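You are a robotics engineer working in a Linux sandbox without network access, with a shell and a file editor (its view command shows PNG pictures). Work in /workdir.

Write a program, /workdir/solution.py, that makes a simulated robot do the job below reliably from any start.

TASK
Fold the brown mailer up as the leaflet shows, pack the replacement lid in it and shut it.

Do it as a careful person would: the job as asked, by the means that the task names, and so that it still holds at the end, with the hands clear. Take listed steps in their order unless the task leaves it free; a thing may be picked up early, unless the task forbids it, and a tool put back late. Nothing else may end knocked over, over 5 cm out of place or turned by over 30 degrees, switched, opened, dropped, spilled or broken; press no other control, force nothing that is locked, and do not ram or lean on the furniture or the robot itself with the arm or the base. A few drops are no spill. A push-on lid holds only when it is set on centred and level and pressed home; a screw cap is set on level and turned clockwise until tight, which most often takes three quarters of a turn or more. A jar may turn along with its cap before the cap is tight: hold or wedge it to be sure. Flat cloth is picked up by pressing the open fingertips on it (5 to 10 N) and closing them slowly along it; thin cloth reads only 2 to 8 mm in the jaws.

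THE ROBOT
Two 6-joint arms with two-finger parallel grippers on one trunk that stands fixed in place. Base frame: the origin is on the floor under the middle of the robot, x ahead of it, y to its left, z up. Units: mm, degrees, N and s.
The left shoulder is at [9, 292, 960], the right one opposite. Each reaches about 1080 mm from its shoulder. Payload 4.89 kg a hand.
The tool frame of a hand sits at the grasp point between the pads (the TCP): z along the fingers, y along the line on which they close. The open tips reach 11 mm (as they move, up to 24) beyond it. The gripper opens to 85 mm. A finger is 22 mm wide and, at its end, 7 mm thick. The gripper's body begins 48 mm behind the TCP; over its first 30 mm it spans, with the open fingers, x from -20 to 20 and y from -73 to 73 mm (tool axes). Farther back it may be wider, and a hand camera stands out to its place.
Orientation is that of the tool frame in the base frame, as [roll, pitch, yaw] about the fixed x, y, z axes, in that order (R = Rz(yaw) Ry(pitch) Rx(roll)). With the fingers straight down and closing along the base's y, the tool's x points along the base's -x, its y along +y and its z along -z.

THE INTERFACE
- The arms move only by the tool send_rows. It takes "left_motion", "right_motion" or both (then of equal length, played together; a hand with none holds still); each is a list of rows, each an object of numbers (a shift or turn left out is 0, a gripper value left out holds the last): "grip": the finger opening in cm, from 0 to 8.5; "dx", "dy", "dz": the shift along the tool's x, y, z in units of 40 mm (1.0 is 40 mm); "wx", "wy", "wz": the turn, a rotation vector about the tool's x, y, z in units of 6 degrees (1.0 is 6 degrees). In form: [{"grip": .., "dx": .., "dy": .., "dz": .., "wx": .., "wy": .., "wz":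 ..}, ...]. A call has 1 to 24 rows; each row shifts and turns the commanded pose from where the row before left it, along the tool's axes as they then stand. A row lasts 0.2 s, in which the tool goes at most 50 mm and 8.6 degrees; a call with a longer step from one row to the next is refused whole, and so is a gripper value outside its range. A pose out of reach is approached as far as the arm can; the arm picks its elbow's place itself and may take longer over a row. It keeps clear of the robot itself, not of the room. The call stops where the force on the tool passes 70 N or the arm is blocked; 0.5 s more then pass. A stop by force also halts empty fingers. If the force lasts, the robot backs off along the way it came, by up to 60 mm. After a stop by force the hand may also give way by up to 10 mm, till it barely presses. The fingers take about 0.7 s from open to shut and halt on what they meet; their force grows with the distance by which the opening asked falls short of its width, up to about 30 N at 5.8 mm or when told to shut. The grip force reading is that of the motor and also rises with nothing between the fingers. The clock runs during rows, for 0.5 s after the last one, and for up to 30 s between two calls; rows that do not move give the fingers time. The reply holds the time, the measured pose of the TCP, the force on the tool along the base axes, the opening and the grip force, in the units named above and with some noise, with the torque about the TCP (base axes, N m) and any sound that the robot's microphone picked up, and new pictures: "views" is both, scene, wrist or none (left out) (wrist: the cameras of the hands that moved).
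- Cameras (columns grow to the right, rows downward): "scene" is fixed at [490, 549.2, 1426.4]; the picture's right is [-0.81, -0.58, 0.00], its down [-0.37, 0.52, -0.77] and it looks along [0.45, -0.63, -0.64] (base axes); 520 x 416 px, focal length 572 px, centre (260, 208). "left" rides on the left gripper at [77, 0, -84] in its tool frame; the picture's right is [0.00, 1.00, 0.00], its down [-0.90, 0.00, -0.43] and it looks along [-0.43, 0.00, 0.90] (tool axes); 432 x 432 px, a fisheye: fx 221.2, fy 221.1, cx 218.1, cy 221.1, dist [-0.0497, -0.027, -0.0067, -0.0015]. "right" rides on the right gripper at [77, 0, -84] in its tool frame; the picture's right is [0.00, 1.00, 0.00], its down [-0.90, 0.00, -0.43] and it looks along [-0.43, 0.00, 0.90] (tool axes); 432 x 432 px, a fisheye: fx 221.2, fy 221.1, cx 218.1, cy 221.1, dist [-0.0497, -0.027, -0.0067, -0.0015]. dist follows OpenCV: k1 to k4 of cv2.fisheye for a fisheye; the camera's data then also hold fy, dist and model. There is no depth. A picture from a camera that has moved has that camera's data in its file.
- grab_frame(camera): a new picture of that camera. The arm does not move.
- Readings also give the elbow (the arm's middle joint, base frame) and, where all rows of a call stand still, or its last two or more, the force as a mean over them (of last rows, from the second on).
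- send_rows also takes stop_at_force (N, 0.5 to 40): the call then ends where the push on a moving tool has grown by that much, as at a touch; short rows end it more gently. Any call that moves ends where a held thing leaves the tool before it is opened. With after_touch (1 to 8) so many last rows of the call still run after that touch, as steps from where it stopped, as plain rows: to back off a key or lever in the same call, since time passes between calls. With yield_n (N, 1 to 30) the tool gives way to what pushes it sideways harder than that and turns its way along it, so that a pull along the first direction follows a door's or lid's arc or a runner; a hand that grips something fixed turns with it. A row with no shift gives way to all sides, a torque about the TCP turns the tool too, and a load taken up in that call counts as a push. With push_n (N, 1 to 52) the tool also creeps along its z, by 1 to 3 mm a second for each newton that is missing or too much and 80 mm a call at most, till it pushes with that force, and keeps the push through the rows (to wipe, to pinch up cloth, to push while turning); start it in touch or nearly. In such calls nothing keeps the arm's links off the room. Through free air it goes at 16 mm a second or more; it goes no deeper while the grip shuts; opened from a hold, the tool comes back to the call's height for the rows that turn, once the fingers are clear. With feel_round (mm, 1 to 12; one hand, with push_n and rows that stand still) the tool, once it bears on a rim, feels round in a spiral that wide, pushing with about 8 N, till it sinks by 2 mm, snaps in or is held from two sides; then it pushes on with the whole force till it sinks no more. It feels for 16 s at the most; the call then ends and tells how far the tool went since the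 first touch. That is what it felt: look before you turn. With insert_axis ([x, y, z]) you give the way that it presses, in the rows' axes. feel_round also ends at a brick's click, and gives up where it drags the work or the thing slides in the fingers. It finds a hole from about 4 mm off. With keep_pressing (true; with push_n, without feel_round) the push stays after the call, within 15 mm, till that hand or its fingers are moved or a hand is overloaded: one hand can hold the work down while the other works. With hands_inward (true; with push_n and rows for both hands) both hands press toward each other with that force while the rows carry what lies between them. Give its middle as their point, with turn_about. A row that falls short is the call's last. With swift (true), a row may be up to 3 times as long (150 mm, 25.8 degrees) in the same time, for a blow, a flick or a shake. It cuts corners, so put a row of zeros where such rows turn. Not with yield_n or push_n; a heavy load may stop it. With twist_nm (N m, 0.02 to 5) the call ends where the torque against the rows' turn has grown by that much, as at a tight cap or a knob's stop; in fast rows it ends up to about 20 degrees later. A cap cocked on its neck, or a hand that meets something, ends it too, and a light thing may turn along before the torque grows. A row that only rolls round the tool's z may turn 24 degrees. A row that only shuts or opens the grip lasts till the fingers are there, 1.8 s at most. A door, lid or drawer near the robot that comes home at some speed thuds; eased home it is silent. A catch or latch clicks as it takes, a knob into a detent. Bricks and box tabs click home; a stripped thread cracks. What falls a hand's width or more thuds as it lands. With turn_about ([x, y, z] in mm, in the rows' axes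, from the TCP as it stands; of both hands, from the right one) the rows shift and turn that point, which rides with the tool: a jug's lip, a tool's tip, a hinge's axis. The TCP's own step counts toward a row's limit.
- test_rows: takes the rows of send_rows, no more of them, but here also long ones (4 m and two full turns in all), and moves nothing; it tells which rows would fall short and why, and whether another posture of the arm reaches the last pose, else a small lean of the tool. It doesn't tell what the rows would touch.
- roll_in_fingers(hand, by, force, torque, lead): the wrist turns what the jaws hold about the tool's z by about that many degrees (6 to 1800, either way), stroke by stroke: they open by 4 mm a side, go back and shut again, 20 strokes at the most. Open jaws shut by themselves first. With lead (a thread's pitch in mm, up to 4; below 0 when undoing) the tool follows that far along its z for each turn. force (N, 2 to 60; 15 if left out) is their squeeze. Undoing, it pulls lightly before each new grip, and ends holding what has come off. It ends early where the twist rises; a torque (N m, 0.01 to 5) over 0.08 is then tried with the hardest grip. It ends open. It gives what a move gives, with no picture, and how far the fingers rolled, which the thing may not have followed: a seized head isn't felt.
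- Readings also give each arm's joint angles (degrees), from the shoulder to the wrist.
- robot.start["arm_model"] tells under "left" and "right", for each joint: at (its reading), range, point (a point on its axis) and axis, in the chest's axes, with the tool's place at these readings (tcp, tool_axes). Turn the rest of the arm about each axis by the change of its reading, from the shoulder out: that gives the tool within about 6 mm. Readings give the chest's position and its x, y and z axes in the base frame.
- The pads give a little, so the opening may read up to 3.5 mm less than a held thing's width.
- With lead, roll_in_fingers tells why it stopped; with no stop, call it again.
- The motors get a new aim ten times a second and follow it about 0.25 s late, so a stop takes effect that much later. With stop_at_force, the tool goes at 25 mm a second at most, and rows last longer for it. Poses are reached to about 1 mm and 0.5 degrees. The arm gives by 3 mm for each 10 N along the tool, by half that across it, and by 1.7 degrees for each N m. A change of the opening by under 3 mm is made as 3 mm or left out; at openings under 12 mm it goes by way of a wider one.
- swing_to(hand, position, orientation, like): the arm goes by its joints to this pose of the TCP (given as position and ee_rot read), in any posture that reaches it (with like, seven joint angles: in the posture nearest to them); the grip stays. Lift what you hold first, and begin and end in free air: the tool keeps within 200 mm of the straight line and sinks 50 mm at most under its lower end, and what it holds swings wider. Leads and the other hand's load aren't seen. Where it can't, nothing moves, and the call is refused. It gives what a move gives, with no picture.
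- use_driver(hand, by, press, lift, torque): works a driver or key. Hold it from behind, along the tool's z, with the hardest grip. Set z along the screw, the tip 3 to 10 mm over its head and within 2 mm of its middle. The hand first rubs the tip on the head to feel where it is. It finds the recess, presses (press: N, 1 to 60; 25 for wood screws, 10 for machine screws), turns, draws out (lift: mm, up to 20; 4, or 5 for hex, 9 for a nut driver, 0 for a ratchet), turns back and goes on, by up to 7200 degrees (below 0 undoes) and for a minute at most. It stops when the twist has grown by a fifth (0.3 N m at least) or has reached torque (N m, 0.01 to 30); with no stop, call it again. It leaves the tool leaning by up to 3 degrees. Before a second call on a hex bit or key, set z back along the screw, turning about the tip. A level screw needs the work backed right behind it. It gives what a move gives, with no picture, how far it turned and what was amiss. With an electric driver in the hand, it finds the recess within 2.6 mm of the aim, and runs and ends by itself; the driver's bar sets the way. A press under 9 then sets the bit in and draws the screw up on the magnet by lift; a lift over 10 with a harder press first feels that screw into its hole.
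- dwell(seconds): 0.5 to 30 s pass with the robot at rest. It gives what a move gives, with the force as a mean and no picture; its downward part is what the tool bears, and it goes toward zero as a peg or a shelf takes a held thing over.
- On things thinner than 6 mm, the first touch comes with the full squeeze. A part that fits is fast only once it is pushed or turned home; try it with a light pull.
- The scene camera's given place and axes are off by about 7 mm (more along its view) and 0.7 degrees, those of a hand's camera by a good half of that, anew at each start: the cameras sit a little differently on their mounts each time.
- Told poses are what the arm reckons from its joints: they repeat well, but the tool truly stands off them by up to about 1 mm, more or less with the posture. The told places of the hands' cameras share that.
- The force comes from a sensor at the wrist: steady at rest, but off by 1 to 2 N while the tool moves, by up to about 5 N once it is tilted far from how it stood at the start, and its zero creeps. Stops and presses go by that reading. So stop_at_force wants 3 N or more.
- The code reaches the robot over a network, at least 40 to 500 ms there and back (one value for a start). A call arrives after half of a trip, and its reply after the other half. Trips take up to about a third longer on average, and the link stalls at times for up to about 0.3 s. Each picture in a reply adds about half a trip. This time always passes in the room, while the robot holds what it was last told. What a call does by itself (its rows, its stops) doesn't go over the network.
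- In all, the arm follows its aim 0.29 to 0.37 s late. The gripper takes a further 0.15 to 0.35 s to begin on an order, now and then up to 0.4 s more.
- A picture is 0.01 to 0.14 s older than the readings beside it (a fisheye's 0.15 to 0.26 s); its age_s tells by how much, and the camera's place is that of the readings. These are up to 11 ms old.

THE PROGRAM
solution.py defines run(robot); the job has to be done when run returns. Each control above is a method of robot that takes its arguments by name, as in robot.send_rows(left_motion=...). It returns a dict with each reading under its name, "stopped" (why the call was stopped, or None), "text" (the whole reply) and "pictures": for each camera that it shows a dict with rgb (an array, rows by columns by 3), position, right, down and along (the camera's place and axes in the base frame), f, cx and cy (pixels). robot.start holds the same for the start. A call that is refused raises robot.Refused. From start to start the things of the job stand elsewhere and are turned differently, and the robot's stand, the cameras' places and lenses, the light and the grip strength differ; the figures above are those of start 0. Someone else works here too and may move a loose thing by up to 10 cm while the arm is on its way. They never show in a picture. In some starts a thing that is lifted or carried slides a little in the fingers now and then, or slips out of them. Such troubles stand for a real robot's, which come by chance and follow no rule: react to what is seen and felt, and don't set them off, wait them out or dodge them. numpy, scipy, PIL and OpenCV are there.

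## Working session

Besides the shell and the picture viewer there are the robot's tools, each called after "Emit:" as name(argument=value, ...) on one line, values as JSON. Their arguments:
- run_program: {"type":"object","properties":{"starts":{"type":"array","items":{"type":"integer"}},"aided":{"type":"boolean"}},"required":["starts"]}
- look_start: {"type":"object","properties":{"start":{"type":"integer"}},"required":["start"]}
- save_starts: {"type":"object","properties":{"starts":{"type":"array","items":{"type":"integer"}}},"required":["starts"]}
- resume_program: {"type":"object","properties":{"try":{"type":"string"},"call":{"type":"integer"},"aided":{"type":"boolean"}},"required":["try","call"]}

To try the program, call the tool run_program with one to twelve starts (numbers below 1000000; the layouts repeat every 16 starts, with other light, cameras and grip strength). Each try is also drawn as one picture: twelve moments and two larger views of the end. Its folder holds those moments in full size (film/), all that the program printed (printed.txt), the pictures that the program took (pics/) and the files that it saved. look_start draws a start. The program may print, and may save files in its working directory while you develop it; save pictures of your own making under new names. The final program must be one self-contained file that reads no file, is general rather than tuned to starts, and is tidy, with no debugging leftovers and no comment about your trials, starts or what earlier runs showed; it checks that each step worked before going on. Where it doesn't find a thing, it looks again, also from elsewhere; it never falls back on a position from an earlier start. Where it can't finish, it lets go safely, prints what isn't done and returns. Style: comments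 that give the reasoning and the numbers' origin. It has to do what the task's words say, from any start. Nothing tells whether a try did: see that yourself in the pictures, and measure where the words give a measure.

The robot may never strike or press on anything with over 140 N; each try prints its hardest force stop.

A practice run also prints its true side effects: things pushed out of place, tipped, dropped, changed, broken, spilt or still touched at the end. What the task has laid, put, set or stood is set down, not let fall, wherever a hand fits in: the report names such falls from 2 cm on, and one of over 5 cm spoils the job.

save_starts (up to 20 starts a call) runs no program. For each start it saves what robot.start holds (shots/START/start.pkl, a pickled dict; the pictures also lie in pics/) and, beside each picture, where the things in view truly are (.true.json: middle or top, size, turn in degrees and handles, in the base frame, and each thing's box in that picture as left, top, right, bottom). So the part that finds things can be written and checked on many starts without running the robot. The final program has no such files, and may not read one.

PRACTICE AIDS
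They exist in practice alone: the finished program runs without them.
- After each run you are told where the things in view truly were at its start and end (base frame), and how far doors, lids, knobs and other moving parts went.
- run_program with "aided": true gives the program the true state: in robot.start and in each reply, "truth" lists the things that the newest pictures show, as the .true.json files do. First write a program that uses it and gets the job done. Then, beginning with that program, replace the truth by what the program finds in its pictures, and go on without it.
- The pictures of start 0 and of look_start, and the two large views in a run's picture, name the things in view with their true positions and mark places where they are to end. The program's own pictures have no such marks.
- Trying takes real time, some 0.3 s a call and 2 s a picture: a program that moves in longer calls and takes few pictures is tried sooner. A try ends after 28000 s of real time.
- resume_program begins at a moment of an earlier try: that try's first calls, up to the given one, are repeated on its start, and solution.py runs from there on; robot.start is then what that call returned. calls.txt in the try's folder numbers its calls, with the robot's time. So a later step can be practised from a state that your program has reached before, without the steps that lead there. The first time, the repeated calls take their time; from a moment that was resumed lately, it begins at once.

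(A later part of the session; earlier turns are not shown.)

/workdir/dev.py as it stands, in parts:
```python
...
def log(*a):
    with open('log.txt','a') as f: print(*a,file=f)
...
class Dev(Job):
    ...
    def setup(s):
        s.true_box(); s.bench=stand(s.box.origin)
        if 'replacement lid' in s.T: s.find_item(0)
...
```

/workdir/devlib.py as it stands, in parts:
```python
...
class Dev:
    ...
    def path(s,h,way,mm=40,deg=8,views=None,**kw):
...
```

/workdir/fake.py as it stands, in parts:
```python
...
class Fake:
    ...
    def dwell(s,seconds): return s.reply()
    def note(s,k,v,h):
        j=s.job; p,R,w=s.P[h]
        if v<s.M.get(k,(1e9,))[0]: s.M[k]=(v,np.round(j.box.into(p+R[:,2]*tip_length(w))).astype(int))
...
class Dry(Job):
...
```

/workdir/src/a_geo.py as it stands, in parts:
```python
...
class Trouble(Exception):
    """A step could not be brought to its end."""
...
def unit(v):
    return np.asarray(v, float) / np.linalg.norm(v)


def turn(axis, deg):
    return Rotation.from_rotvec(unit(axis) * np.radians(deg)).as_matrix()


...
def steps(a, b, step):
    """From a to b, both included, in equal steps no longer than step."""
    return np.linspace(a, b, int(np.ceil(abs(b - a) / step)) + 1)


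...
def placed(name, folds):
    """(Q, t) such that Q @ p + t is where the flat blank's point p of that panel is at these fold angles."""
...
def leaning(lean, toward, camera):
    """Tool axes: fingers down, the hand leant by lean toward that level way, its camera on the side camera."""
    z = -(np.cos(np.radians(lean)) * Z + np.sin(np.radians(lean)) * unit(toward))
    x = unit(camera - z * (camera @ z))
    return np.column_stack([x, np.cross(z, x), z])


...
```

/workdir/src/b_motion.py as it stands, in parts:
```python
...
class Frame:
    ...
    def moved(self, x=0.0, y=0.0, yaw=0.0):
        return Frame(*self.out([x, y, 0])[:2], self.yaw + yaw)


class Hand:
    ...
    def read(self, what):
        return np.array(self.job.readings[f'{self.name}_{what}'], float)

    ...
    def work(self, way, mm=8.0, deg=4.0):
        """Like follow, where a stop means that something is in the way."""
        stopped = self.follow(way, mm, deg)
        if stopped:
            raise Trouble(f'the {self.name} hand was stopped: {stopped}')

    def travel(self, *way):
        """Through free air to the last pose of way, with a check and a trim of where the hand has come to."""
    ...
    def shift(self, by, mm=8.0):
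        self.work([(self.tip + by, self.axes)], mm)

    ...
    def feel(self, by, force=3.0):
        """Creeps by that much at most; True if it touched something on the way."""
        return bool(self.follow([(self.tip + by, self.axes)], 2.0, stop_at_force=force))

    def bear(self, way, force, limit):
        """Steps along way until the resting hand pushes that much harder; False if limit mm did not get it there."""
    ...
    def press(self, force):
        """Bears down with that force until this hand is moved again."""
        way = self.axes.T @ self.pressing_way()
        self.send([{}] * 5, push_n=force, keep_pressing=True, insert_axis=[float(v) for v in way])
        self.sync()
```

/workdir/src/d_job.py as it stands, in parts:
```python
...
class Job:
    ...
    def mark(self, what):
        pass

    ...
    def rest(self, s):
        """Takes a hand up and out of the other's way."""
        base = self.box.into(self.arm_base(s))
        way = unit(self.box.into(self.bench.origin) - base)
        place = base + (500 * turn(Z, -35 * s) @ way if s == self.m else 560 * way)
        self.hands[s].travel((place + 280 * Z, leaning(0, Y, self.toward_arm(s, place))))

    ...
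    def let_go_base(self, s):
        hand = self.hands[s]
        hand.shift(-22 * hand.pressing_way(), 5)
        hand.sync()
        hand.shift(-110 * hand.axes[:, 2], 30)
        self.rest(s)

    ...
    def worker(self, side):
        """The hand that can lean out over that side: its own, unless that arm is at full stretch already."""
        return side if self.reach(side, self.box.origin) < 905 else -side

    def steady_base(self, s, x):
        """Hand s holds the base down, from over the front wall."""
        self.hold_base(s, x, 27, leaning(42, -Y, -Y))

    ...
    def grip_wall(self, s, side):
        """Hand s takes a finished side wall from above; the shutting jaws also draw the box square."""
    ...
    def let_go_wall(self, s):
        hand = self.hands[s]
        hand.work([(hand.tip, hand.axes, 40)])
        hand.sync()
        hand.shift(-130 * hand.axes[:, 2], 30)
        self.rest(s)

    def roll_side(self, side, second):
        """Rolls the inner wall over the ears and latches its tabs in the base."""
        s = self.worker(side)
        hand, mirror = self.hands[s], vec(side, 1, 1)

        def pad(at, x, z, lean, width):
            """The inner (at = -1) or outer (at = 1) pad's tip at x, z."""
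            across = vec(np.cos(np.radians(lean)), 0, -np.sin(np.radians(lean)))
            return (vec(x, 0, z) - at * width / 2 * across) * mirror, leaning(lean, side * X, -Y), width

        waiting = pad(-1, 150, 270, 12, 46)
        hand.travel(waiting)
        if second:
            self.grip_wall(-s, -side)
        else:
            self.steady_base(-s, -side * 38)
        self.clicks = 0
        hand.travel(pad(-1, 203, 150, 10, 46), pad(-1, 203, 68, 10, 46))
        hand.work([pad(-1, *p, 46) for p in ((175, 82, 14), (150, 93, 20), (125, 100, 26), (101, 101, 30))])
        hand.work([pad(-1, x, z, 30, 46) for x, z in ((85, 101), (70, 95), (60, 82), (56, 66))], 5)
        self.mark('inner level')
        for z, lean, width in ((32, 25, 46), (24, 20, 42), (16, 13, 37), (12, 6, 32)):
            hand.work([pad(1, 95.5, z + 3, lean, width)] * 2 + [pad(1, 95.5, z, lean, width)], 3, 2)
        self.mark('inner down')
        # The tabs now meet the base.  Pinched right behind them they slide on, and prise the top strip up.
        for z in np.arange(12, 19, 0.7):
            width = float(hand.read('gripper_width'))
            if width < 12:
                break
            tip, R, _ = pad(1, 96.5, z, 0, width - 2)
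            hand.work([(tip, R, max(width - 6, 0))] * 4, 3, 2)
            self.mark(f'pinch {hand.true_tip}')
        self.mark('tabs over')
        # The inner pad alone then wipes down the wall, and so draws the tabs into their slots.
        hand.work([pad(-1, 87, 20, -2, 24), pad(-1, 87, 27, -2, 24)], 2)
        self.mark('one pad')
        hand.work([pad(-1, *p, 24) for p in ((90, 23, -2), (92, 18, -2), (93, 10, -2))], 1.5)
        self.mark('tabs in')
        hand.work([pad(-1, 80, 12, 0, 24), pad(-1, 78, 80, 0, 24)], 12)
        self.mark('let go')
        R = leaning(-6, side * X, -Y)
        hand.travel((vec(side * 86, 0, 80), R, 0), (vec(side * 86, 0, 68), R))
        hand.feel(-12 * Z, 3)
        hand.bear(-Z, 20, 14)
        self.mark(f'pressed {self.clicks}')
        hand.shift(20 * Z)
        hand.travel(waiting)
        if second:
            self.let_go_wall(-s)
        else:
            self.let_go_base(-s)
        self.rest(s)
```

```bash
cd /workdir && ./lastlog 230
```

```text
/workdir/runs/046_start3/
#21 inner level: off [ 0.  -0.7] 0.2 | Lbe=90 Lfe=84 Lo=48 Rbe=91 Rfe=90 Ri=12 Ro=90 Rt=71 back=88 front=86 lid=-7 | l F[ 0 -1  4] w46.4 r F[ 2  2 32] w0.0
#28 inner down: off [-0.  -0.8] 0.3 | Lbe=90 Lfe=84 Lo=48 Rfe=89 Ri=54 Ro=89 Rt=98 back=88 front=86 lid=-7 | l F[-1  1  1] w33.5 r F[ 2  1 32] w0.0
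#32 pinch [80.4 -0.  12.3]: off [-0.1 -0.8] 0.3 | Lbe=90 Lfe=84 Lo=48 Rfe=89 Ri=60 Ro=89 Rt=98 back=88 front=86 lid=-7 | l F[0 1 2] w27.9 r F[ 2  1 32] w0.0
#36 pinch [82.7 -0.2 11.9]: off [-0.  -0.9] 0.3 | Lbe=90 Lfe=84 Lo=48 Rfe=89 Ri=71 Ro=89 Rt=91 back=88 front=86 lid=-7 | l F[-3  0  0] w24.1 r F[ 2  1 32] w0.0
#40 pinch [84.9 -0.  12.9]: off [-0.  -0.9] 0.3 | Lbe=90 Lfe=84 Lo=48 Rfe=89 Ri=86 Ro=89 Rt=82 back=88 front=86 lid=-7 | l F[-4 -1  2] w20.0 r F[ 2  1 32] w0.0
#44 pinch [86.9 -0.1 13.6]: off [ 0.  -0.9] 0.3 | Lbe=90 Lfe=84 Lo=48 Rfe=89 Ri=99 Ro=89 Rt=73 back=88 front=86 lid=-7 | l F[-3 -1  2] w15.6 r F[ 2  0 32] w0.0
#48 pinch [89.7 -0.2 14.4]: off [-0.  -0.9] 0.3 | Lbe=90 Lfe=84 Lo=48 Rfe=90 Ri=101 Ro=90 Rt=80 back=88 front=86 lid=-7 | l F[ 2 -2  1] w9.6 r F[ 2  0 32] w0.0
#51 tabs over: off [-0.  -0.9] 0.3 | Lbe=90 Lfe=84 Lo=48 Rfe=90 Ri=101 Ro=90 Rt=80 back=88 front=86 lid=-7 | l F[ 2 -2  1] w9.6 r F[ 2  0 32] w0.0
   TEXT heard: click, click
#55 one pad: off [ 0.1 -0.9] 0.4 | Lbe=90 Lfe=83 Lo=48 Rfe=90 Ri=99 Ro=90 Rt=81 back=88 front=86 lid=-7 | l F[-4  0 -2] w25.2 r F[ 2  0 32] w0.0
#59 tabs in: off [ 0.4 -0.9] 0.5 | Lbe=90 Lfe=83 Lo=48 Rfe=90 Ri=99 Ro=90 Rt=81 back=88 front=86 lid=-7 | l F[-16  -1   9] w27.6 r F[ 3  1 32] w0.0
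#63 let go: off [ 0.5 -1. ] 0.5 | Lbe=90 Lfe=83 Lo=47 Rfe=90 Ri=98 Ro=90 Rt=81 back=88 front=86 lid=-7 | l F[0 0 0] w24.4 r F[ 3  0 32] w0.0
#76 pressed 2: off [ 0.3 -1. ] 0.7 | Lbe=90 Lfe=83 Lo=46 Rfe=90 Ri=85 Ro=90 Rt=95 back=88 front=86 lid=-7 | l F[-4 -2 23] w0.0 r F[ 3  0 32] w0.0
#94 first: off [0.1 0.2] 0.8 | Lbe=90 Lfe=82 Lo=41 Rfe=90 Rt=94 back=88 flap=3 front=87 lid=-7 | l F[0 0 0] w46.8 r F[ 0  0 -1] w0.0
#111 inner level: off [-1.   0.1] -0.4 tilt 1 z[742.0, 743.0, 741.0, 744.0] | Lbe=90 Lfe=88 Li=23 Lo=80 Lt=6 Rbe=90 Rfe=90 Ri=86 Ro=90 Rt=95 back=88 flap=3 front=88 lid=-7 | l F[-8 -5 42] w72.4 r F[ 2  1 -1] w9.6
   STOP stopped in row 6 (left hand): the held thing left the tool; the commanded pose is now the measured one
#119 inner down: off [-0.7 -0.6] -0.1 | Lbe=90 Lfe=90 Li=106 Lo=90 Lt=13 Rbe=90 Rfe=90 Ri=86 Ro=90 Rt=95 back=88 front=88 | l F[0 1 5] w55.2 r F[ 2 -1 -2] w9.6
#123 pinch [-70.4   0.   12.6]: off [ 1.9 -0.6] 0.1 | Lbe=90 Lfe=90 Li=136 Lo=90 Lt=12 Rbe=90 Rfe=90 Ri=86 Ro=90 Rt=94 back=88 front=88 | l F[-4  0  5] w54.0 r F[ 6 -1 -2] w9.6
#127 pinch [-70.8  -0.2  12. ]: off [ 0.3 -0.7] 0.0 | Lfe=90 Li=119 Lo=90 Lt=8 Rbe=90 Rfe=90 Ri=86 Ro=90 Rt=94 back=88 front=88 | l F[-3  0  3] w48.8 r F[ 4 -1 -2] w9.6
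#131 pinch [-73.2  -0.3  11.9]: off [ 0.2 -0.8] 0.1 | Lfe=90 Li=126 Lo=90 Lt=9 Rbe=90 Rfe=90 Ri=86 Ro=90 Rt=94 back=88 front=88 | l F[-3  0  1] w43.2 r F[ 4 -1 -2] w9.6
   STOP stopped in row 5 (left hand): the held thing left the tool; the commanded pose is now the measured one
#136 pinch [-76.1  -0.1  14. ]: off [ 0.6 -0.7] 0.1 | Lfe=90 Li=134 Lo=89 Lt=8 Rbe=90 Rfe=90 Ri=86 Ro=90 Rt=94 back=88 front=88 | l F[-2 -1  0] w37.6 r F[ 3 -2  0] w9.6
#140 pinch [-79.1  -0.2  14.4]: off [ 0.2 -1. ] -0.0 tilt 1 z[744.0, 744.0, 745.0, 743.0] | Lfe=90 Li=141 Lo=90 Lt=9 Rbe=90 Rfe=90 Ri=86 Ro=90 Rt=94 back=88 front=88 | l F[-1  0 -1] w32.0 r F[ 2 -1  0] w9.6
#144 pinch [-81.4  -0.3  14.6]: off [-0.5 -0.7] 0.0 tilt 1 z[744.0, 744.0, 745.0, 743.0] | Lfe=90 Li=138 Lo=90 Lt=16 Rbe=90 Rfe=90 Ri=86 Ro=90 Rt=94 back=88 front=88 | l F[2 0 0] w28.9 r F[-1 -1  0] w9.6
#148 pinch [-83.3  -0.3  16.5]: off [-0.6 -1. ] 0.1 tilt 2 z[746.0, 746.0, 749.0, 743.0] | Lfe=90 Li=135 Lo=90 Lt=25 Rbe=90 Rfe=90 Ri=86 Ro=90 Rt=94 back=88 front=88 | l F[ 1  0 -2] w25.6 r F[ 0 -1  1] w9.6
#152 pinch [-84.2  -0.9  16.6]: off [-0.1 -1.5] 0.2 tilt 2 z[747.0, 747.0, 750.0, 744.0] | Lfe=90 Li=132 Lo=90 Lt=31 Rbe=90 Rfe=90 Ri=86 Ro=90 Rt=94 back=88 front=88 | l F[ 1  1 -3] w22.8 r F[ 0 -2  2] w9.6
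#156 pinch [-85.9  -0.5  17.6]: off [ 0.1 -0.8] 0.1 tilt 2 z[748.0, 748.0, 752.0, 744.0] | Lfe=90 Li=129 Lo=90 Lt=38 Rbe=90 Rfe=90 Ri=86 Ro=90 Rt=94 back=88 front=88 | l F[ 0  1 -4] w20.0 r F[ 1 -2  2] w10.0
#160 pinch [-87.5  -0.4  18.2]: off [ 0.4 -0.8] 0.1 tilt 3 z[748.0, 748.0, 753.0, 744.0] | Lfe=90 Li=126 Lo=90 Lt=46 Rbe=90 Rfe=90 Ri=86 Ro=90 Rt=94 back=89 front=88 | l F[-1  0 -3] w15.6 r F[ 3 -2  2] w10.0
#163 tabs over: off [ 0.5 -0.8] 0.2 tilt 3 z[748.0, 748.0, 753.0, 744.0] | Lfe=90 Li=126 Lo=90 Lt=47 Rbe=90 Rfe=90 Ri=86 Ro=90 Rt=94 back=89 front=88 | l F[-1  0 -3] w15.6 r F[ 3 -2  2] w10.0
#167 one pad: off [-3.1 -1.2] 0.0 tilt 3 z[748.0, 748.0, 752.0, 744.0] | Lfe=90 Li=127 Lo=91 Lt=46 Rbe=90 Rfe=90 Ri=86 Ro=90 Rt=94 back=89 front=88 | l F[ 7  1 -3] w25.2 r F[-6 -1  1] w10.0
#171 tabs in: off [-3.9 -1.2] 0.0 | Lfe=90 Li=121 Lo=90 Lt=58 Rbe=90 Rfe=90 Ri=87 Ro=90 Rt=94 back=89 front=88 | l F[8 0 5] w25.6 r F[-7 -1 -2] w9.6
#175 let go: off [ 0.  -0.8] -0.0 | Lbe=89 Lfe=87 Li=82 Lo=52 Lt=29 Rbe=90 Rfe=90 Ri=87 Ro=90 Rt=94 back=89 front=88 | l F[ 0 -1  0] w24.1 r F[ 1 -1 -1] w9.6
#184 pressed 0: off [-0.1 -1. ] -0.1 | Lbe=90 Lfe=89 Li=91 Lo=51 Lt=30 Rbe=90 Rfe=90 Ri=87 Ro=90 Rt=94 front=88 | l F[-1 -3 21] w0.0 r F[ 1  0 -2] w9.6
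#202 end: off [ 0.2 -0.8] -0.0 | Lbe=90 Lfe=87 Li=81 Lo=51 Lt=29 Rfe=90 Rt=93 back=89 flap=3 front=88 lid=-7 | l F[0 0 0] w45.6 r F[-1  0  0] w40.4
```

```bash
cd /workdir && python - <<'E'
s=open('src/d_job.py').read()
a=s.index("    def roll_side(self, side, second):")
new='''    def roll_side(self, side, second):
        """Rolls the inner wall over the ears and latches its tabs in the base."""
        s = self.worker(side)
        hand, mirror = self.hands[s], vec(side, 1, 1)

        def pad(at, x, z, lean, width):
            """The inner (at = -1) or outer (at = 1) pad's tip at x, z."""
            across = vec(np.cos(np.radians(lean)), 0, -np.sin(np.radians(lean)))
            return (vec(x, 0, z) - at * width / 2 * across) * mirror, leaning(lean, side * X, -Y), width

        def roll_over():
            """The inner finger gets under the slanting, straight wall, stands it up and lays its upper half level."""
            hand.travel(pad(-1, 222, 150, 10, 46), pad(-1, 222, 45, 10, 46))
            hand.work([pad(-1, *p, 46) for p in ((180, 48, 12), (160, 75, 16), (140, 92, 22), (122, 100, 26), (101, 101, 30))])
            hand.work([pad(-1, x, z, 30, 46) for x, z in ((85, 101), (70, 95), (60, 82), (56, 66))], 5)

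        def catch_again():
            """A wall that has sprung back is a hook: the outer pad stands it up under the inner finger."""
            hand.travel(pad(1, 185, 130, 20, 70), pad(1, 165, 25, 40, 70))
            hand.work([pad(1, 112, 25, 40, 70), pad(1, 101, 33, 38, 66), pad(1, 95.5, 40, 32, 52)], 5)

        waiting = pad(-1, 150, 270, 12, 46)
        hand.travel(waiting)
        if second:
            self.grip_wall(-s, -side)
        else:
            self.steady_base(-s, -side * 38)
        for entry in self.entries or (roll_over, catch_again, catch_again):
            self.clicks = 0
            (entry or catch_again)()
            self.mark('inner level')
            for z, lean, width in ((32, 25, 46), (24, 20, 42), (16, 13, 37), (12, 6, 32)):
                hand.work([pad(1, 95.5, z + 3, lean, width)] * 2 + [pad(1, 95.5, z, lean, width)], 3, 2)
            self.mark('inner down')
            # The tabs now meet the base.  Pinched right behind them they slide on, and prise the top strip up.
            for z in np.arange(12, 19, 0.7):
                width = float(hand.read('gripper_width'))
                if width < 12:
                    break
                tip, R, _ = pad(1, 96.5, z, 0, width - 2)
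                hand.work([(tip, R, max(width - 6, 0))] * 4, 3, 2)
            self.mark('tabs over')
            # The inner pad alone then wipes down the wall, and so draws the tabs into their slots.
            hand.work([pad(-1, *p, -2, 24) for p in ((87, 20), (87, 27), (90, 23), (92, 18), (92, 10))], 2)
            self.mark('tabs in')
            hand.work([pad(-1, 80, 12, 0, 24), pad(-1, 78, 80, 0, 24)], 12)
            R = leaning(-6, side * X, -Y)
            for y in (0, -28, 28):
                hand.travel((vec(side * 86, y, 82), R, 0), (vec(side * 86, y, 70), R))
                hand.feel(-14 * Z, 3)
                hand.bear(-Z, 18, 14)
                self.mark(f'pressed {self.clicks}')
                hand.shift(25 * Z)
                if self.clicks != 1:
                    break
            hand.travel(waiting)
            if self.clicks >= 2:
                break
        else:
            raise Trouble('the tabs of a side wall did not click home')
        if second:
            self.let_go_wall(-s)
        else:
            self.let_go_base(-s)
        self.rest(s)
    entries = None
'''
s=s[:a]+new
open('src/d_job.py','w').write(s)
E
cat > solution.py <<'E'
import sys,time
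sys.path.insert(0,'/workdir')
from dev import *
def run(robot):
    j=Dev(robot); j.setup(); j.quiet=('edge','flap','chain','ear done','ear held','outer',' held')
    try:
        j.entries=(0,0); j.roll_side(-1,True); j.mark('end')
    except Trouble as e: log('TROUBLE',e); j.mark('trouble')
E
tail -2 runs/046_start3/calls.txt
```

```text
574 821.1 s grab_frame
575 821.2 s grab_frame
```

Emit:
resume_program(try="046_start3", call=575, aided=true)

```text
start 3: the program ran to its end; ended at 928 s after 98 calls; force stops 0; side effects: post box right side is still touched; post box right inner is still touched; picture: runs/047_start3/film.png
truly, at the start (base frame, mm): brown mailer middle [598.0, 566.0, 741.0], turned 8.0 degrees; replacement lid middle [691.0, 350.0, 756.0], turned 157.0 degrees; brown mailer inside top [597.0, 570.0, 743.0], turned 8.0 degrees; brown mailer left wall top middle [444.0, 544.0, 741.0], turned to 0.0 degrees (shut 90.0, open 0.0); brown mailer left outer wall middle [476.0, 549.0, 741.0], turned to -0.0 degrees (shut 90.0, open 0.0); brown mailer left inner wall middle [413.0, 540.0, 741.0], turned to 0.0 degrees (shut 90.0, open 0.0); brown mailer left back ear middle [472.0, 633.0, 741.0], turned to 0.0 degrees (shut 90.0, open 0.0); brown mailer left front ear middle [496.0, 467.0, 741.0], turned to -0.0 degrees (shut 90.0, open 0.0); brown mailer back wall middle [586.0, 651.0, 741.0], turned to -0.0 degrees (shut 90.0, open 0.0); brown mailer left lid wing middle [471.0, 720.0, 741.0], turned to 0.0 degrees (shut 90.0, open 0.0); brown mailer front wall middle [610.0, 482.0, 741.0], turned to 0.0 degrees (shut 90.0, open 0.0); brown mailer lid middle [574.0, 734.0, 741.0], turned to -0.0 degrees (shut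 90.0, open 0.0); brown mailer right outer wall middle [719.0, 584.0, 741.0], turned to -0.0 degrees (shut 90.0, open 0.0); brown mailer right back ear middle [699.0, 666.0, 741.0], turned to 0.0 degrees (shut 90.0, open 0.0); brown mailer tuck flap middle [562.0, 814.0, 741.0], turned to -0.0 degrees (shut 90.0, open 0.0); brown mailer right front ear middle [723.0, 499.0, 741.0], turned to -0.0 degrees (shut 90.0, open 0.0)
truly, at the end (base frame, mm): brown mailer middle [570.0, 366.0, 742.0], turned -44.0 degrees; replacement lid middle [920.0, 339.0, 756.0], turned 163.0 degrees; brown mailer inside top [573.0, 369.0, 743.0], turned -44.0 degrees; brown mailer right wall top middle [635.0, 304.0, 800.0], turned to 93.0 degrees (shut 90.0, open 0.0); brown mailer right outer wall middle [638.0, 301.0, 772.0], turned to 89.6 degrees (shut 90.0, open 0.0); brown mailer right inner wall middle [633.0, 306.0, 771.0], turned to 87.4 degrees (shut 90.0, open 0.0); brown mailer right front ear middle [613.0, 281.0, 770.0], turned to 89.5 degrees (shut 90.0, open 0.0); brown mailer right lid wing middle [690.0, 342.0, 856.0], turned to 0.0 degrees (shut 90.0, open 0.0); brown mailer front wall middle [531.0, 325.0, 771.0], turned to 89.0 degrees (shut 90.0, open 0.0); brown mailer back wall middle [610.0, 407.0, 771.0], turned to 89.2 degrees (shut 90.0, open 0.0); brown mailer lid middle [615.0, 413.0, 854.0], turned to -7.4 degrees (shut 90.0, open 0.0); brown mailer tuck flap middle [622.0, 421.0, 934.0], turned to 2.7 degrees (shut 90.0, open 0.0); brown mailer left back ear middle [527.0, 451.0, 770.0], turned to 89.9 degrees (shut 90.0, open 0.0); brown mailer left front ear middle [482.0, 406.0, 770.0], turned to 86.6 degrees (shut 90.0, open 0.0); brown mailer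 left inner wall middle [496.0, 437.0, 801.0], turned to 81.5 degrees (shut 90.0, open 0.0); brown mailer left lid wing middle [540.0, 485.0, 855.0], turned to 0.0 degrees (shut 90.0, open 0.0)
truly, parts that move: brown mailer left wall top turns from 90 (shut) to 0 (open) degrees: 0 at the start, 0 to 58.6 on the way, 31.6 at the end; brown mailer left outer wall turns from 90 (shut) to 0 (open) degrees: -0 at the start, -0 to 90.6 on the way, 51.3 at the end; brown mailer left inner wall turns from 90 (shut) to 0 (open) degrees: 0 at the start, 0 to 141.2 on the way, 81.5 at the end; brown mailer left back ear turns from 90 (shut) to 0 (open) degrees: 0 at the start, 0 to 91 on the way, 89.9 at the end; brown mailer left front ear turns from 90 (shut) to 0 (open) degrees: -0 at the start, -0 to 90.1 on the way, 86.6 at the end; brown mailer back wall turns from 90 (shut) to 0 (open) degrees: -0 at the start, -0 to 89.2 on the way, 89.2 at the end; brown mailer left lid wing turns from 90 (shut) to 0 (open) degrees: 0 at the start, 0 to 0 on the way, 0 at the end; brown mailer front wall turns from 90 (shut) to 0 (open) degrees: 0 at the start, 0 to 89 on the way, 89 at the end
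```

```bash
cd /workdir && ./lastlog 200
```

```text
/workdir/runs/047_start3/
#19 inner level: off [-0.2 -1. ] -0.1 tilt 1 z[745.0, 745.0, 747.0, 743.0] | Lbe=90 Lfe=89 Li=81 Lo=88 Lt=29 Rfe=90 Ri=87 Ro=90 Rt=93 back=89 flap=3 front=88 lid=-7 | l F[-2  1 -2] w52.4 r F[ 2  0 -1]
#26 inner down: off [-1.2 -0.8] -0.0 | Lbe=89 Lfe=89 Li=114 Lo=88 Lt=39 Rbe=90 Rfe=90 Ri=88 Ro=90 Rt=93 back=89 front=88 | l F[1 0 0] w32.4 r F[ 1 -1 -2] w9.6
#33 tabs over: off [-1.  -0.6] -0.2 tilt 1 z[745.0, 746.0, 747.0, 743.0] | Lfe=90 Li=121 Lo=90 Lt=57 Rbe=90 Rfe=90 Ri=88 Ro=90 Rt=93 back=89 front=89 | l F[0 0 0] w10.4 r F[ 1 -1 -1] w9.6
#37 tabs in: off [-4.1 -1. ] -0.1 | Lfe=90 Li=121 Lo=90 Lt=59 Rbe=90 Rfe=90 Ri=88 Ro=90 Rt=93 back=89 front=89 | l F[ 6 -1  4] w25.2 r F[-6 -1 -3] w9.6
#49 pressed 0: off [-0.5 -0.9] -0.2 | Lbe=91 Lfe=90 Li=90 Lo=52 Lt=31 Rbe=90 Rfe=90 Ri=88 Ro=90 Rt=93 front=89 lid=-7 | l F[-3 -4 22] w0.0 r F[ 2  0 -3] w9.6
#62 inner level: off [-0.2 -0.8] -0.2 tilt 1 z[744.0, 744.0, 746.0, 743.0] | Lbe=90 Lfe=89 Li=81 Lo=87 Lt=31 Rbe=90 Rfe=90 Ri=87 Ro=90 Rt=93 back=89 front=89 lid=-7 | l F[-2  1 -2] w52.8 r F[ 2 -1 -1]
   STOP stopped in row 6 (left hand): the held thing left the tool; the commanded pose is now the measured one
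#70 inner down: off [-0.2 -1.2] -0.1 | Lbe=89 Lfe=89 Li=114 Lo=88 Lt=40 Rbe=90 Rfe=90 Ri=88 Ro=90 Rt=93 back=89 front=89 | l F[-2  0  2] w31.6 r F[ 3 -1 -1] w9.6
#77 tabs over: off [-0.7 -1. ] -0.1 | Lfe=90 Li=122 Lo=90 Lt=56 Rbe=90 Rfe=90 Ri=88 Ro=90 Rt=93 back=89 front=89 | l F[0 0 0] w10.8 r F[ 2 -1 -1] w9.6
#81 tabs in: off [-3.6 -1.1] -0.2 | Lfe=90 Li=121 Lo=90 Lt=58 Rbe=90 Rfe=90 Ri=88 Ro=90 Rt=93 back=89 front=89 | l F[7 0 4] w25.6 r F[-6  0 -3] w9.6
#90 pressed 0: off [-0.6 -1.1] -0.3 | Lbe=90 Lfe=88 Li=90 Lo=51 Lt=32 Rbe=90 Rfe=90 Ri=87 Ro=90 Rt=93 front=89 lid=-7 | l F[-1 -3 21] w0.0 r F[ 1  0 -3] w9.6
TROUBLE the tabs of a side wall did not click home
#98 trouble: off [-1. -1.] -0.1 | Lbe=90 Lfe=87 Li=82 Rbe=90 Rfe=90 Ri=87 Ro=90 Rt=93 back=89 flap=3 front=89 lid=-7 | l F[0 0 0] w46.4 r F[ 1 -1 -1] w9.6
```

```bash
cd /workdir && python - <<'E'
s=open('src/d_job.py').read()
old=s[s.index("            # The inner pad alone then wipes down"):s.index("            self.mark('tabs in')")]
new='''            hand.work([pad(-1, 87, 20, -2, 24), pad(-1, 87, 29, -2, 24)], 2)
            if self.clicks < 2:  # the inner pad alone wipes down the wall, and so draws the tabs into their slots
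                hand.bear(side * X, 12, 16)
                hand.shift(-19 * Z, 2)
'''
s=s.replace(old,new)
open('src/d_job.py','w').write(s)
E
```

```text
(no output)
```

Emit:
resume_program(try="046_start3", call=575, aided=true)

```text
start 3: the program ran to its end; ended at 941 s after 113 calls; force stops 0; side effects: post box right side is still touched; post box right inner is still touched; picture: runs/048_start3/film.png
truly, at the start (base frame, mm): brown mailer middle [598.0, 566.0, 741.0], turned 8.0 degrees; replacement lid middle [691.0, 350.0, 756.0], turned 157.0 degrees; brown mailer inside top [597.0, 570.0, 743.0], turned 8.0 degrees; brown mailer left wall top middle [444.0, 544.0, 741.0], turned to 0.0 degrees (shut 90.0, open 0.0); brown mailer left outer wall middle [476.0, 549.0, 741.0], turned to -0.0 degrees (shut 90.0, open 0.0); brown mailer left inner wall middle [413.0, 540.0, 741.0], turned to 0.0 degrees (shut 90.0, open 0.0); brown mailer left back ear middle [472.0, 633.0, 741.0], turned to 0.0 degrees (shut 90.0, open 0.0); brown mailer left front ear middle [496.0, 467.0, 741.0], turned to -0.0 degrees (shut 90.0, open 0.0); brown mailer back wall middle [586.0, 651.0, 741.0], turned to -0.0 degrees (shut 90.0, open 0.0); brown mailer left lid wing middle [471.0, 720.0, 741.0], turned to 0.0 degrees (shut 90.0, open 0.0); brown mailer front wall middle [610.0, 482.0, 741.0], turned to 0.0 degrees (shut 90.0, open 0.0); brown mailer lid middle [574.0, 734.0, 741.0], turned to -0.0 degrees (shut 90.0, open 0.0); brown mailer right outer wall middle [719.0, 584.0, 741.0], turned to -0.0 degrees (shut 90.0, open 0.0); brown mailer right back ear middle [699.0, 666.0, 741.0], turned to 0.0 degrees (shut 90.0, open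 0.0); brown mailer tuck flap middle [562.0, 814.0, 741.0], turned to -0.0 degrees (shut 90.0, open 0.0); brown mailer right front ear middle [723.0, 499.0, 741.0], turned to -0.0 degrees (shut 90.0, open 0.0)
truly, at the end (base frame, mm): brown mailer middle [570.0, 367.0, 742.0], turned -43.0 degrees; replacement lid middle [920.0, 339.0, 756.0], turned 163.0 degrees; brown mailer inside top [573.0, 370.0, 743.0], turned -43.0 degrees; brown mailer right wall top middle [635.0, 305.0, 800.0], turned to 93.5 degrees (shut 90.0, open 0.0); brown mailer right outer wall middle [638.0, 303.0, 772.0], turned to 89.6 degrees (shut 90.0, open 0.0); brown mailer right inner wall middle [633.0, 307.0, 771.0], turned to 86.9 degrees (shut 90.0, open 0.0); brown mailer right front ear middle [613.0, 282.0, 770.0], turned to 89.5 degrees (shut 90.0, open 0.0); brown mailer right lid wing middle [689.0, 344.0, 856.0], turned to 0.0 degrees (shut 90.0, open 0.0); brown mailer front wall middle [531.0, 326.0, 771.0], turned to 89.0 degrees (shut 90.0, open 0.0); brown mailer back wall middle [609.0, 408.0, 771.0], turned to 89.2 degrees (shut 90.0, open 0.0); brown mailer lid middle [614.0, 415.0, 854.0], turned to -7.4 degrees (shut 90.0, open 0.0); brown mailer tuck flap middle [621.0, 422.0, 934.0], turned to 2.7 degrees (shut 90.0, open 0.0); brown mailer left back ear middle [527.0, 452.0, 770.0], turned to 90.3 degrees (shut 90.0, open 0.0); brown mailer left front ear middle [481.0, 406.0, 770.0], turned to 86.6 degrees (shut 90.0, open 0.0); brown mailer left inner wall middle [495.0, 437.0, 801.0], turned to 81.5 degrees (shut 90.0, open 0.0); brown mailer left lid wing middle [539.0, 486.0, 855.0], turned to 0.0 degrees (shut 90.0, open 0.0)
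truly, parts that move: brown mailer left wall top turns from 90 (shut) to 0 (open) degrees: 0 at the start, 0 to 59.8 on the way, 31.3 at the end; brown mailer left outer wall turns from 90 (shut) to 0 (open) degrees: -0 at the start, -0 to 90.6 on the way, 52.1 at the end; brown mailer left inner wall turns from 90 (shut) to 0 (open) degrees: 0 at the start, 0 to 127 on the way, 81.5 at the end; brown mailer left back ear turns from 90 (shut) to 0 (open) degrees: 0 at the start, 0 to 91.5 on the way, 90.3 at the end; brown mailer left front ear turns from 90 (shut) to 0 (open) degrees: -0 at the start, -0 to 90.2 on the way, 86.6 at the end; brown mailer back wall turns from 90 (shut) to 0 (open) degrees: -0 at the start, -0 to 89.2 on the way, 89.2 at the end; brown mailer left lid wing turns from 90 (shut) to 0 (open) degrees: 0 at the start, 0 to 0 on the way, 0 at the end; brown mailer front wall turns from 90 (shut) to 0 (open) degrees: 0 at the start, 0 to 89 on the way, 89 at the end
```

```bash
cd /workdir && ./lastlog 200
```

```text
/workdir/runs/048_start3/
#21 inner level: off [-0.6 -0.3] -0.1 tilt 1 z[744.0, 744.0, 745.0, 743.0] | Lbe=90 Lfe=89 Li=81 Lo=89 Lt=29 Rfe=90 Ri=88 Ro=90 Rt=93 back=89 flap=3 front=88 lid=-7 | l F[-2  1 -2] w52.4 r F[ 2  0 -1]
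#28 inner down: off [-1.1 -0.6] -0.1 | Lbe=90 Lfe=89 Li=115 Lo=89 Lt=38 Rbe=90 Rfe=90 Ri=88 Ro=90 Rt=93 back=89 front=88 | l F[-3  0  2] w31.6 r F[ 4 -1 -1] w9.6
#35 tabs over: off [-1. -1.] 0.1 | Lfe=90 Li=121 Lo=90 Lt=58 Rbe=90 Rfe=90 Ri=88 Ro=90 Rt=93 back=89 front=89 | l F[-2  0  0] w9.6 r F[ 4 -1 -1] w9.6
#47 tabs in: off [-8.9 -0.4] -0.1 | Lfe=90 Li=120 Lo=90 Lt=60 Rbe=90 Rfe=90 Ri=87 Ro=90 Rt=93 back=89 front=89 | l F[15 -1  9] w27.2 r F[-14  -1  -3] w9.6
#58 pressed 0: off [-1.7 -0.5] 0.1 | Lbe=92 Lfe=90 Li=90 Lo=52 Lt=31 Rbe=90 Rfe=90 Ri=87 Ro=90 Rt=93 back=89 front=89 lid=-7 | l F[-3 -4 21] w0.0 r F[ 2 -1 -3] w9.6
#71 inner level: off [-1.  -0.6] -0.0 tilt 1 z[744.0, 744.0, 745.0, 743.0] | Lbe=90 Lfe=90 Li=81 Lo=89 Lt=31 Rfe=90 Ri=87 Ro=90 Rt=93 back=89 flap=3 front=89 lid=-7 | l F[-1  1 -2] w52.4 r F[ 2 -1 -1]
#78 inner down: off [-0.9 -0.8] 0.1 | Lbe=90 Lfe=90 Li=111 Lo=89 Lt=42 Rbe=90 Rfe=90 Ri=87 Ro=90 Rt=93 back=89 front=89 lid=-7 | l F[-3  1  2] w32.0 r F[ 4 -1 -1] w9.6
#85 tabs over: off [-0.9 -0.9] 0.1 | Lfe=90 Li=122 Lo=90 Lt=57 Rbe=90 Rfe=90 Ri=87 Ro=90 Rt=93 back=89 front=89 | l F[-2  0  0] w10.4 r F[ 4 -1 -1] w9.6
#97 tabs in: off [-9.1 -0.6] -0.2 | Lfe=90 Li=120 Lo=90 Lt=60 Rbe=90 Rfe=90 Ri=87 Ro=90 Rt=94 back=89 front=89 | l F[15 -1  8] w26.8 r F[-14  -1  -3] w9.6
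#107 pressed 0: off [-1.7 -0.5] 0.0 | Lbe=91 Lfe=89 Li=90 Lo=52 Lt=31 Rbe=90 Rfe=90 Ri=87 Ro=90 Rt=94 front=89 lid=-7 | l F[-2 -4 21] w0.0 r F[ 1 -1 -3] w9.6
TROUBLE the tabs of a side wall did not click home
#113 trouble: off [-1.8 -0.6] 0.3 | Lbe=90 Lfe=87 Li=82 Rbe=90 Rfe=90 Ri=87 Ro=90 Rt=94 back=89 flap=3 front=89 lid=-7 | l F[0 0 0] w46.4 r F[ 1 -1 -2] w9.6
```

```bash
cd /workdir && sed -i 's/j.entries=(0,0); //' solution.py && python - <<'E'
s=open('src/d_job.py').read()
s=s.replace("for entry in self.entries or (roll_over, catch_again, catch_again):","for entry in (roll_over, catch_again, catch_again):").replace("(entry or catch_again)()","entry()").replace("    entries = None\n","")
open('src/d_job.py','w').write(s)
E
```

```text
(no output)
```

Emit:
resume_program(try="046_start3", call=467, aided=true)

```text
start 3: the program ran to its end; ended at 818 s after 80 calls; force stops 0; side effects: none; picture: runs/049_start3/film.png
truly, at the start (base frame, mm): brown mailer middle [598.0, 566.0, 741.0], turned 8.0 degrees; replacement lid middle [691.0, 350.0, 756.0], turned 157.0 degrees; brown mailer inside top [597.0, 570.0, 743.0], turned 8.0 degrees; brown mailer left wall top middle [444.0, 544.0, 741.0], turned to 0.0 degrees (shut 90.0, open 0.0); brown mailer left outer wall middle [476.0, 549.0, 741.0], turned to -0.0 degrees (shut 90.0, open 0.0); brown mailer left inner wall middle [413.0, 540.0, 741.0], turned to 0.0 degrees (shut 90.0, open 0.0); brown mailer left back ear middle [472.0, 633.0, 741.0], turned to 0.0 degrees (shut 90.0, open 0.0); brown mailer left front ear middle [496.0, 467.0, 741.0], turned to -0.0 degrees (shut 90.0, open 0.0); brown mailer back wall middle [586.0, 651.0, 741.0], turned to -0.0 degrees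 (shut 90.0, open 0.0); brown mailer left lid wing middle [471.0, 720.0, 741.0], turned to 0.0 degrees (shut 90.0, open 0.0); brown mailer front wall middle [610.0, 482.0, 741.0], turned to 0.0 degrees (shut 90.0, open 0.0); brown mailer lid middle [574.0, 734.0, 741.0], turned to -0.0 degrees (shut 90.0, open 0.0); brown mailer right outer wall middle [719.0, 584.0, 741.0], turned to -0.0 degrees (shut 90.0, open 0.0); brown mailer right back ear middle [699.0, 666.0, 741.0], turned to 0.0 degrees (shut 90.0, open 0.0); brown mailer tuck flap middle [562.0, 814.0, 741.0], turned to -0.0 degrees (shut 90.0, open 0.0); brown mailer right front ear middle [723.0, 499.0, 741.0], turned to -0.0 degrees (shut 90.0, open 0.0)
truly, at the end (base frame, mm): brown mailer middle [572.0, 366.0, 741.0], turned -44.0 degrees; replacement lid middle [920.0, 339.0, 756.0], turned 163.0 degrees; brown mailer inside top [575.0, 369.0, 743.0], turned -44.0 degrees; brown mailer left lid wing middle [542.0, 484.0, 855.0], turned to 0.0 degrees (shut 90.0, open 0.0); brown mailer tuck flap middle [624.0, 420.0, 933.0], turned to 2.8 degrees (shut 90.0, open 0.0); brown mailer lid middle [617.0, 413.0, 854.0], turned to -7.4 degrees (shut 90.0, open 0.0); brown mailer left wall top middle [507.0, 428.0, 799.0], turned to 93.3 degrees (shut 90.0, open 0.0); brown mailer left outer wall middle [504.0, 430.0, 771.0], turned to 89.5 degrees (shut 90.0, open 0.0); brown mailer left inner wall middle [510.0, 425.0, 771.0], turned to 86.0 degrees (shut 90.0, open 0.0); brown mailer back wall middle [611.0, 407.0, 771.0], turned to 89.3 degrees (shut 90.0, open 0.0); brown mailer right lid wing middle [692.0, 341.0, 855.0], turned to 0.0 degrees (shut 90.0, open 0.0); brown mailer front wall middle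 [533.0, 325.0, 770.0], turned to 89.3 degrees (shut 90.0, open 0.0); brown mailer right wall top middle [637.0, 303.0, 799.0], turned to 93.1 degrees (shut 90.0, open 0.0)
truly, parts that move: brown mailer left wall top turns from 90 (shut) to 0 (open) degrees: 0 at the start, 0 to 99.6 on the way, 93.3 at the end; brown mailer left outer wall turns from 90 (shut) to 0 (open) degrees: -0 at the start, -0 to 90.4 on the way, 89.5 at the end; brown mailer left inner wall turns from 90 (shut) to 0 (open) degrees: 0 at the start, 0 to 109.9 on the way, 86 at the end; brown mailer left back ear turns from 90 (shut) to 0 (open) degrees: 0 at the start, 0 to 90.3 on the way, 89.5 at the end; brown mailer left front ear turns from 90 (shut) to 0 (open) degrees: -0 at the start, -0 to 90 on the way, 89.7 at the end; brown mailer back wall turns from 90 (shut) to 0 (open) degrees: -0 at the start, -0 to 89.3 on the way, 89.3 at the end; brown mailer left lid wing turns from 90 (shut) to 0 (open) degrees: 0 at the start, 0 to 0 on the way, 0 at the end; brown mailer front wall turns from 90 (shut) to 0 (open) degrees: 0 at the start, 0 to 89.3 on the way, 89.3 at the end
```

```bash
cd /workdir && ./lastlog 200
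```

```text
/workdir/runs/049_start3/
#22 inner level: off [-1.1 -1. ] -0.1 | Lbe=90 Lfe=90 Li=12 Lo=90 Lt=71 Rbe=90 Rfe=90 Ri=86 Ro=90 Rt=94 back=88 flap=3 front=88 lid=-7 | l F[-1  2  1] w46.8 r F[ 2 -2 -1] w9.6
   STOP stopped in row 5 (left hand): the held thing left the tool; the commanded pose is now the measured one
#30 inner down: off [ 0.5 -0.9] -0.2 | Lbe=90 Lfe=89 Li=54 Lo=89 Lt=98 Rbe=90 Rfe=90 Ri=86 Ro=90 Rt=94 back=88 front=88 | l F[1 0 2] w32.4 r F[ 0 -2 -1] w9.6
#39 tabs over: off [ 0.6 -0.8] -0.2 | Lbe=90 Lfe=90 Li=110 Lo=90 Lt=70 Rbe=90 Rfe=90 Ri=86 Ro=90 Rt=94 back=88 front=88 | l F[ 2 -1  0] w9.2 r F[-1 -1 -1] w9.6
   TEXT heard: click, click
#49 tabs in: off [-6.  -0.7] -0.3 | Lbe=90 Lfe=90 Li=100 Lo=90 Lt=80 Rbe=90 Rfe=90 Ri=86 Ro=90 Rt=94 back=89 front=88 | l F[13  0  7] w26.4 r F[-14  -1  -1] w9.6
#62 pressed 2: off [ 0.7 -0.9] -0.4 | Lfe=90 Li=86 Lo=90 Lt=94 Rbe=90 Rfe=90 Ri=86 Ro=90 Rt=94 back=89 front=89 lid=-7 | l F[ 0 -3 22] w0.0 r F[ 1  0 -1] w9.6
#80 end: off [ 0.9 -0.7] -0.2 | Li=86 Lo=90 Lt=93 Rfe=90 Rt=93 back=89 flap=3 front=89 lid=-7 | l F[0 0 0] w46.0 r F[0 0 0] w40.4
```

```bash
cd /workdir
cat > src/e_close.py <<'E'


class Job(Job):
    def fold_wing(self, side):
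        """One finger sweeps the wing round, the other comes behind the lid, and the jaws squeeze the two together."""
        s = self.worker(side)
        hand, (Q, t) = self.hands[s], placed('lid', {'back': 89, 'lid': -6})
        along, inward = -unit([side, 1, 0]), unit([-side, 1, 0])  # in the flat blank's axes
        camera = self.camera * inward
        R = Q @ np.column_stack([camera, np.cross(along, camera), along])

        def pose(angle, behind=None, out=0):
            """The front pad's leading corner is 40 mm out on the wing, 48 mm above the lid's crease."""
            x, z = turn(Z, angle)[:2, :2] @ [40, -CARD / 2] + [WING_X + out, CARD / 2]
            width = 54 if behind is None else z + behind
            return Q @ (vec(side * x, LID_Y + 48, z - width / 2) - 11 * inward) + t, R, width

        waiting = vec(side * 210, 60, 260), leaning(15, side * X, turn(Z, 0) @ R[:, 0] * [1, 1, 0]), 54
        hand.travel(waiting)
        self.steady_base(-s, -side * 12)
        hand.travel(pose(-45, out=60), pose(-45))
        hand.work([pose(a) for a in steps(-45, 92, 10)], 6)
        self.mark('wing square')
        squeeze = [pose(*p) for p in ((100, 6), (112, 2), (125, 1), (138, 0), (150, 0), (161, 0))]
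        hand.work(squeeze, 4)
        self.note(self.robot.dwell(seconds=9))
        self.mark('wing held')
        hand.work([pose(125, 3), pose(100, 8), pose(75), pose(75, out=60)], 8)
        self.mark('wing done')
        hand.travel(waiting)
        self.let_go_base(-s)
        self.rest(s)
    camera = 1
E
cat > t1.py <<'E'
from fake import *
import fake
F={'front':89,'back':89,'lid':-7,'flap':3}
for s in (1,-1): F.update({('front ear',s):90,('back ear',s):90,('outer',s):90,('top',s):93,('inner',s):87})
og=fake.gaps; fake.gaps=lambda *a: [g for g in og(*a) if not (g[1]=='fing' and g[2] in('base','Rw','Lw'))]
for st in 'BA':
  for side,wk in ((1,-1),(1,1),(-1,-1)):
    if st=='B' and wk==1: continue
    for cam in (1,-1):
        j=Dry(st,F); j.limit=30; j.box=j.box.moved(0,32); j.camera=cam; j.worker=lambda side:wk
        j.mark=lambda w,m=j.mark: m('%d %d %d'%(side,wk,cam)) if w=='end' else j.folds.update({('wing',side):150 if w=='wing square' else 94})
        j.fold_wing(side); j.mark('end')
E
time python t1.py
```

```text
B 1 -1 1 :: l:reach=-23[177 118 93] l:fing-lid=-3[ 64 48 101] l:link-lid=-3[ 56 53 101] l:link-Rw=-3[ 57 54 102] l:wall=-2[161 51 101] l:arms elbow.w3=0[147 118 93] l:far=18[147 118 93]
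B 1 -1 -1 :: l:reach=-23[177 118 93] l:fing-lid=-3[ 64 48 101] l:link-lid=-3[ 56 53 101] l:link-Rw=-3[ 57 54 102] l:wall=-2[161 51 101] l:arms elbow.w3=0[147 118 93] l:far=18[147 118 93]
B -1 -1 1 :: l:fing-lid=-3[-64 48 101] l:link-lid=-3[-56 53 101] l:link-Lw=-3[-57 54 102] r:link-front=8[12 27 9] r:body-front=9[12 27 9] l:link-flap=9[-52 56 100]
B -1 -1 -1 :: l:fing-lid=-3[-64 48 101] l:link-lid=-3[-56 53 101] l:link-Lw=-3[-57 54 102] r:link-front=8[12 27 9] r:body-front=9[12 27 9] l:link-flap=9[-52 56 100]
A 1 -1 1 :: l:fing-lid=-3[ 64 48 101] l:link-lid=-3[ 56 53 101] l:link-Rw=-3[ 57 54 102] l:reach=-4[177 118 93] r:link-front=8[-12 27  9] r:body-front=9[-12 27  9] l:link-flap=9[ 52 56 100]
A 1 -1 -1 :: l:fing-lid=-3[ 64 48 101] l:link-lid=-3[ 56 53 101] l:link-Rw=-3[ 57 54 102] l:reach=-4[177 118 93] r:link-front=8[-12 27  9] r:body-front=9[-12 27  9] l:link-flap=9[ 52 56 100]
A 1 1 1 :: r:fing-lid=-3[ 64 48 101] r:link-lid=-3[ 56 53 101] r:link-Rw=-3[ 57 54 102] l:link-front=8[-12 27  9] l:body-front=9[-12 27  9] r:link-flap=9[ 52 56 100]
A 1 1 -1 :: r:fing-lid=-3[ 64 48 101] r:link-lid=-3[ 56 53 101] r:link-Rw=-3[ 57 54 102] l:link-front=8[-12 27  9] l:body-front=9[-12 27  9] r:link-flap=9[ 52 56 100]
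A -1 -1 1 :: l:fing-lid=-3[-64 48 101] l:link-lid=-3[-56 53 101] l:link-Lw=-3[-57 54 102] r:link-front=8[12 27 9] r:body-front=9[12 27 9] l:link-flap=9[-52 56 100]
A -1 -1 -1 :: l:fing-lid=-3[-64 48 101] l:link-lid=-3[-56 53 101] l:link-Lw=-3[-57 54 102] r:link-front=8[12 27 9] r:body-front=9[12 27 9] l:link-flap=9[-52 56 100]
real	0m18.058s
user	0m17.584s
sys	0m0.177s
```

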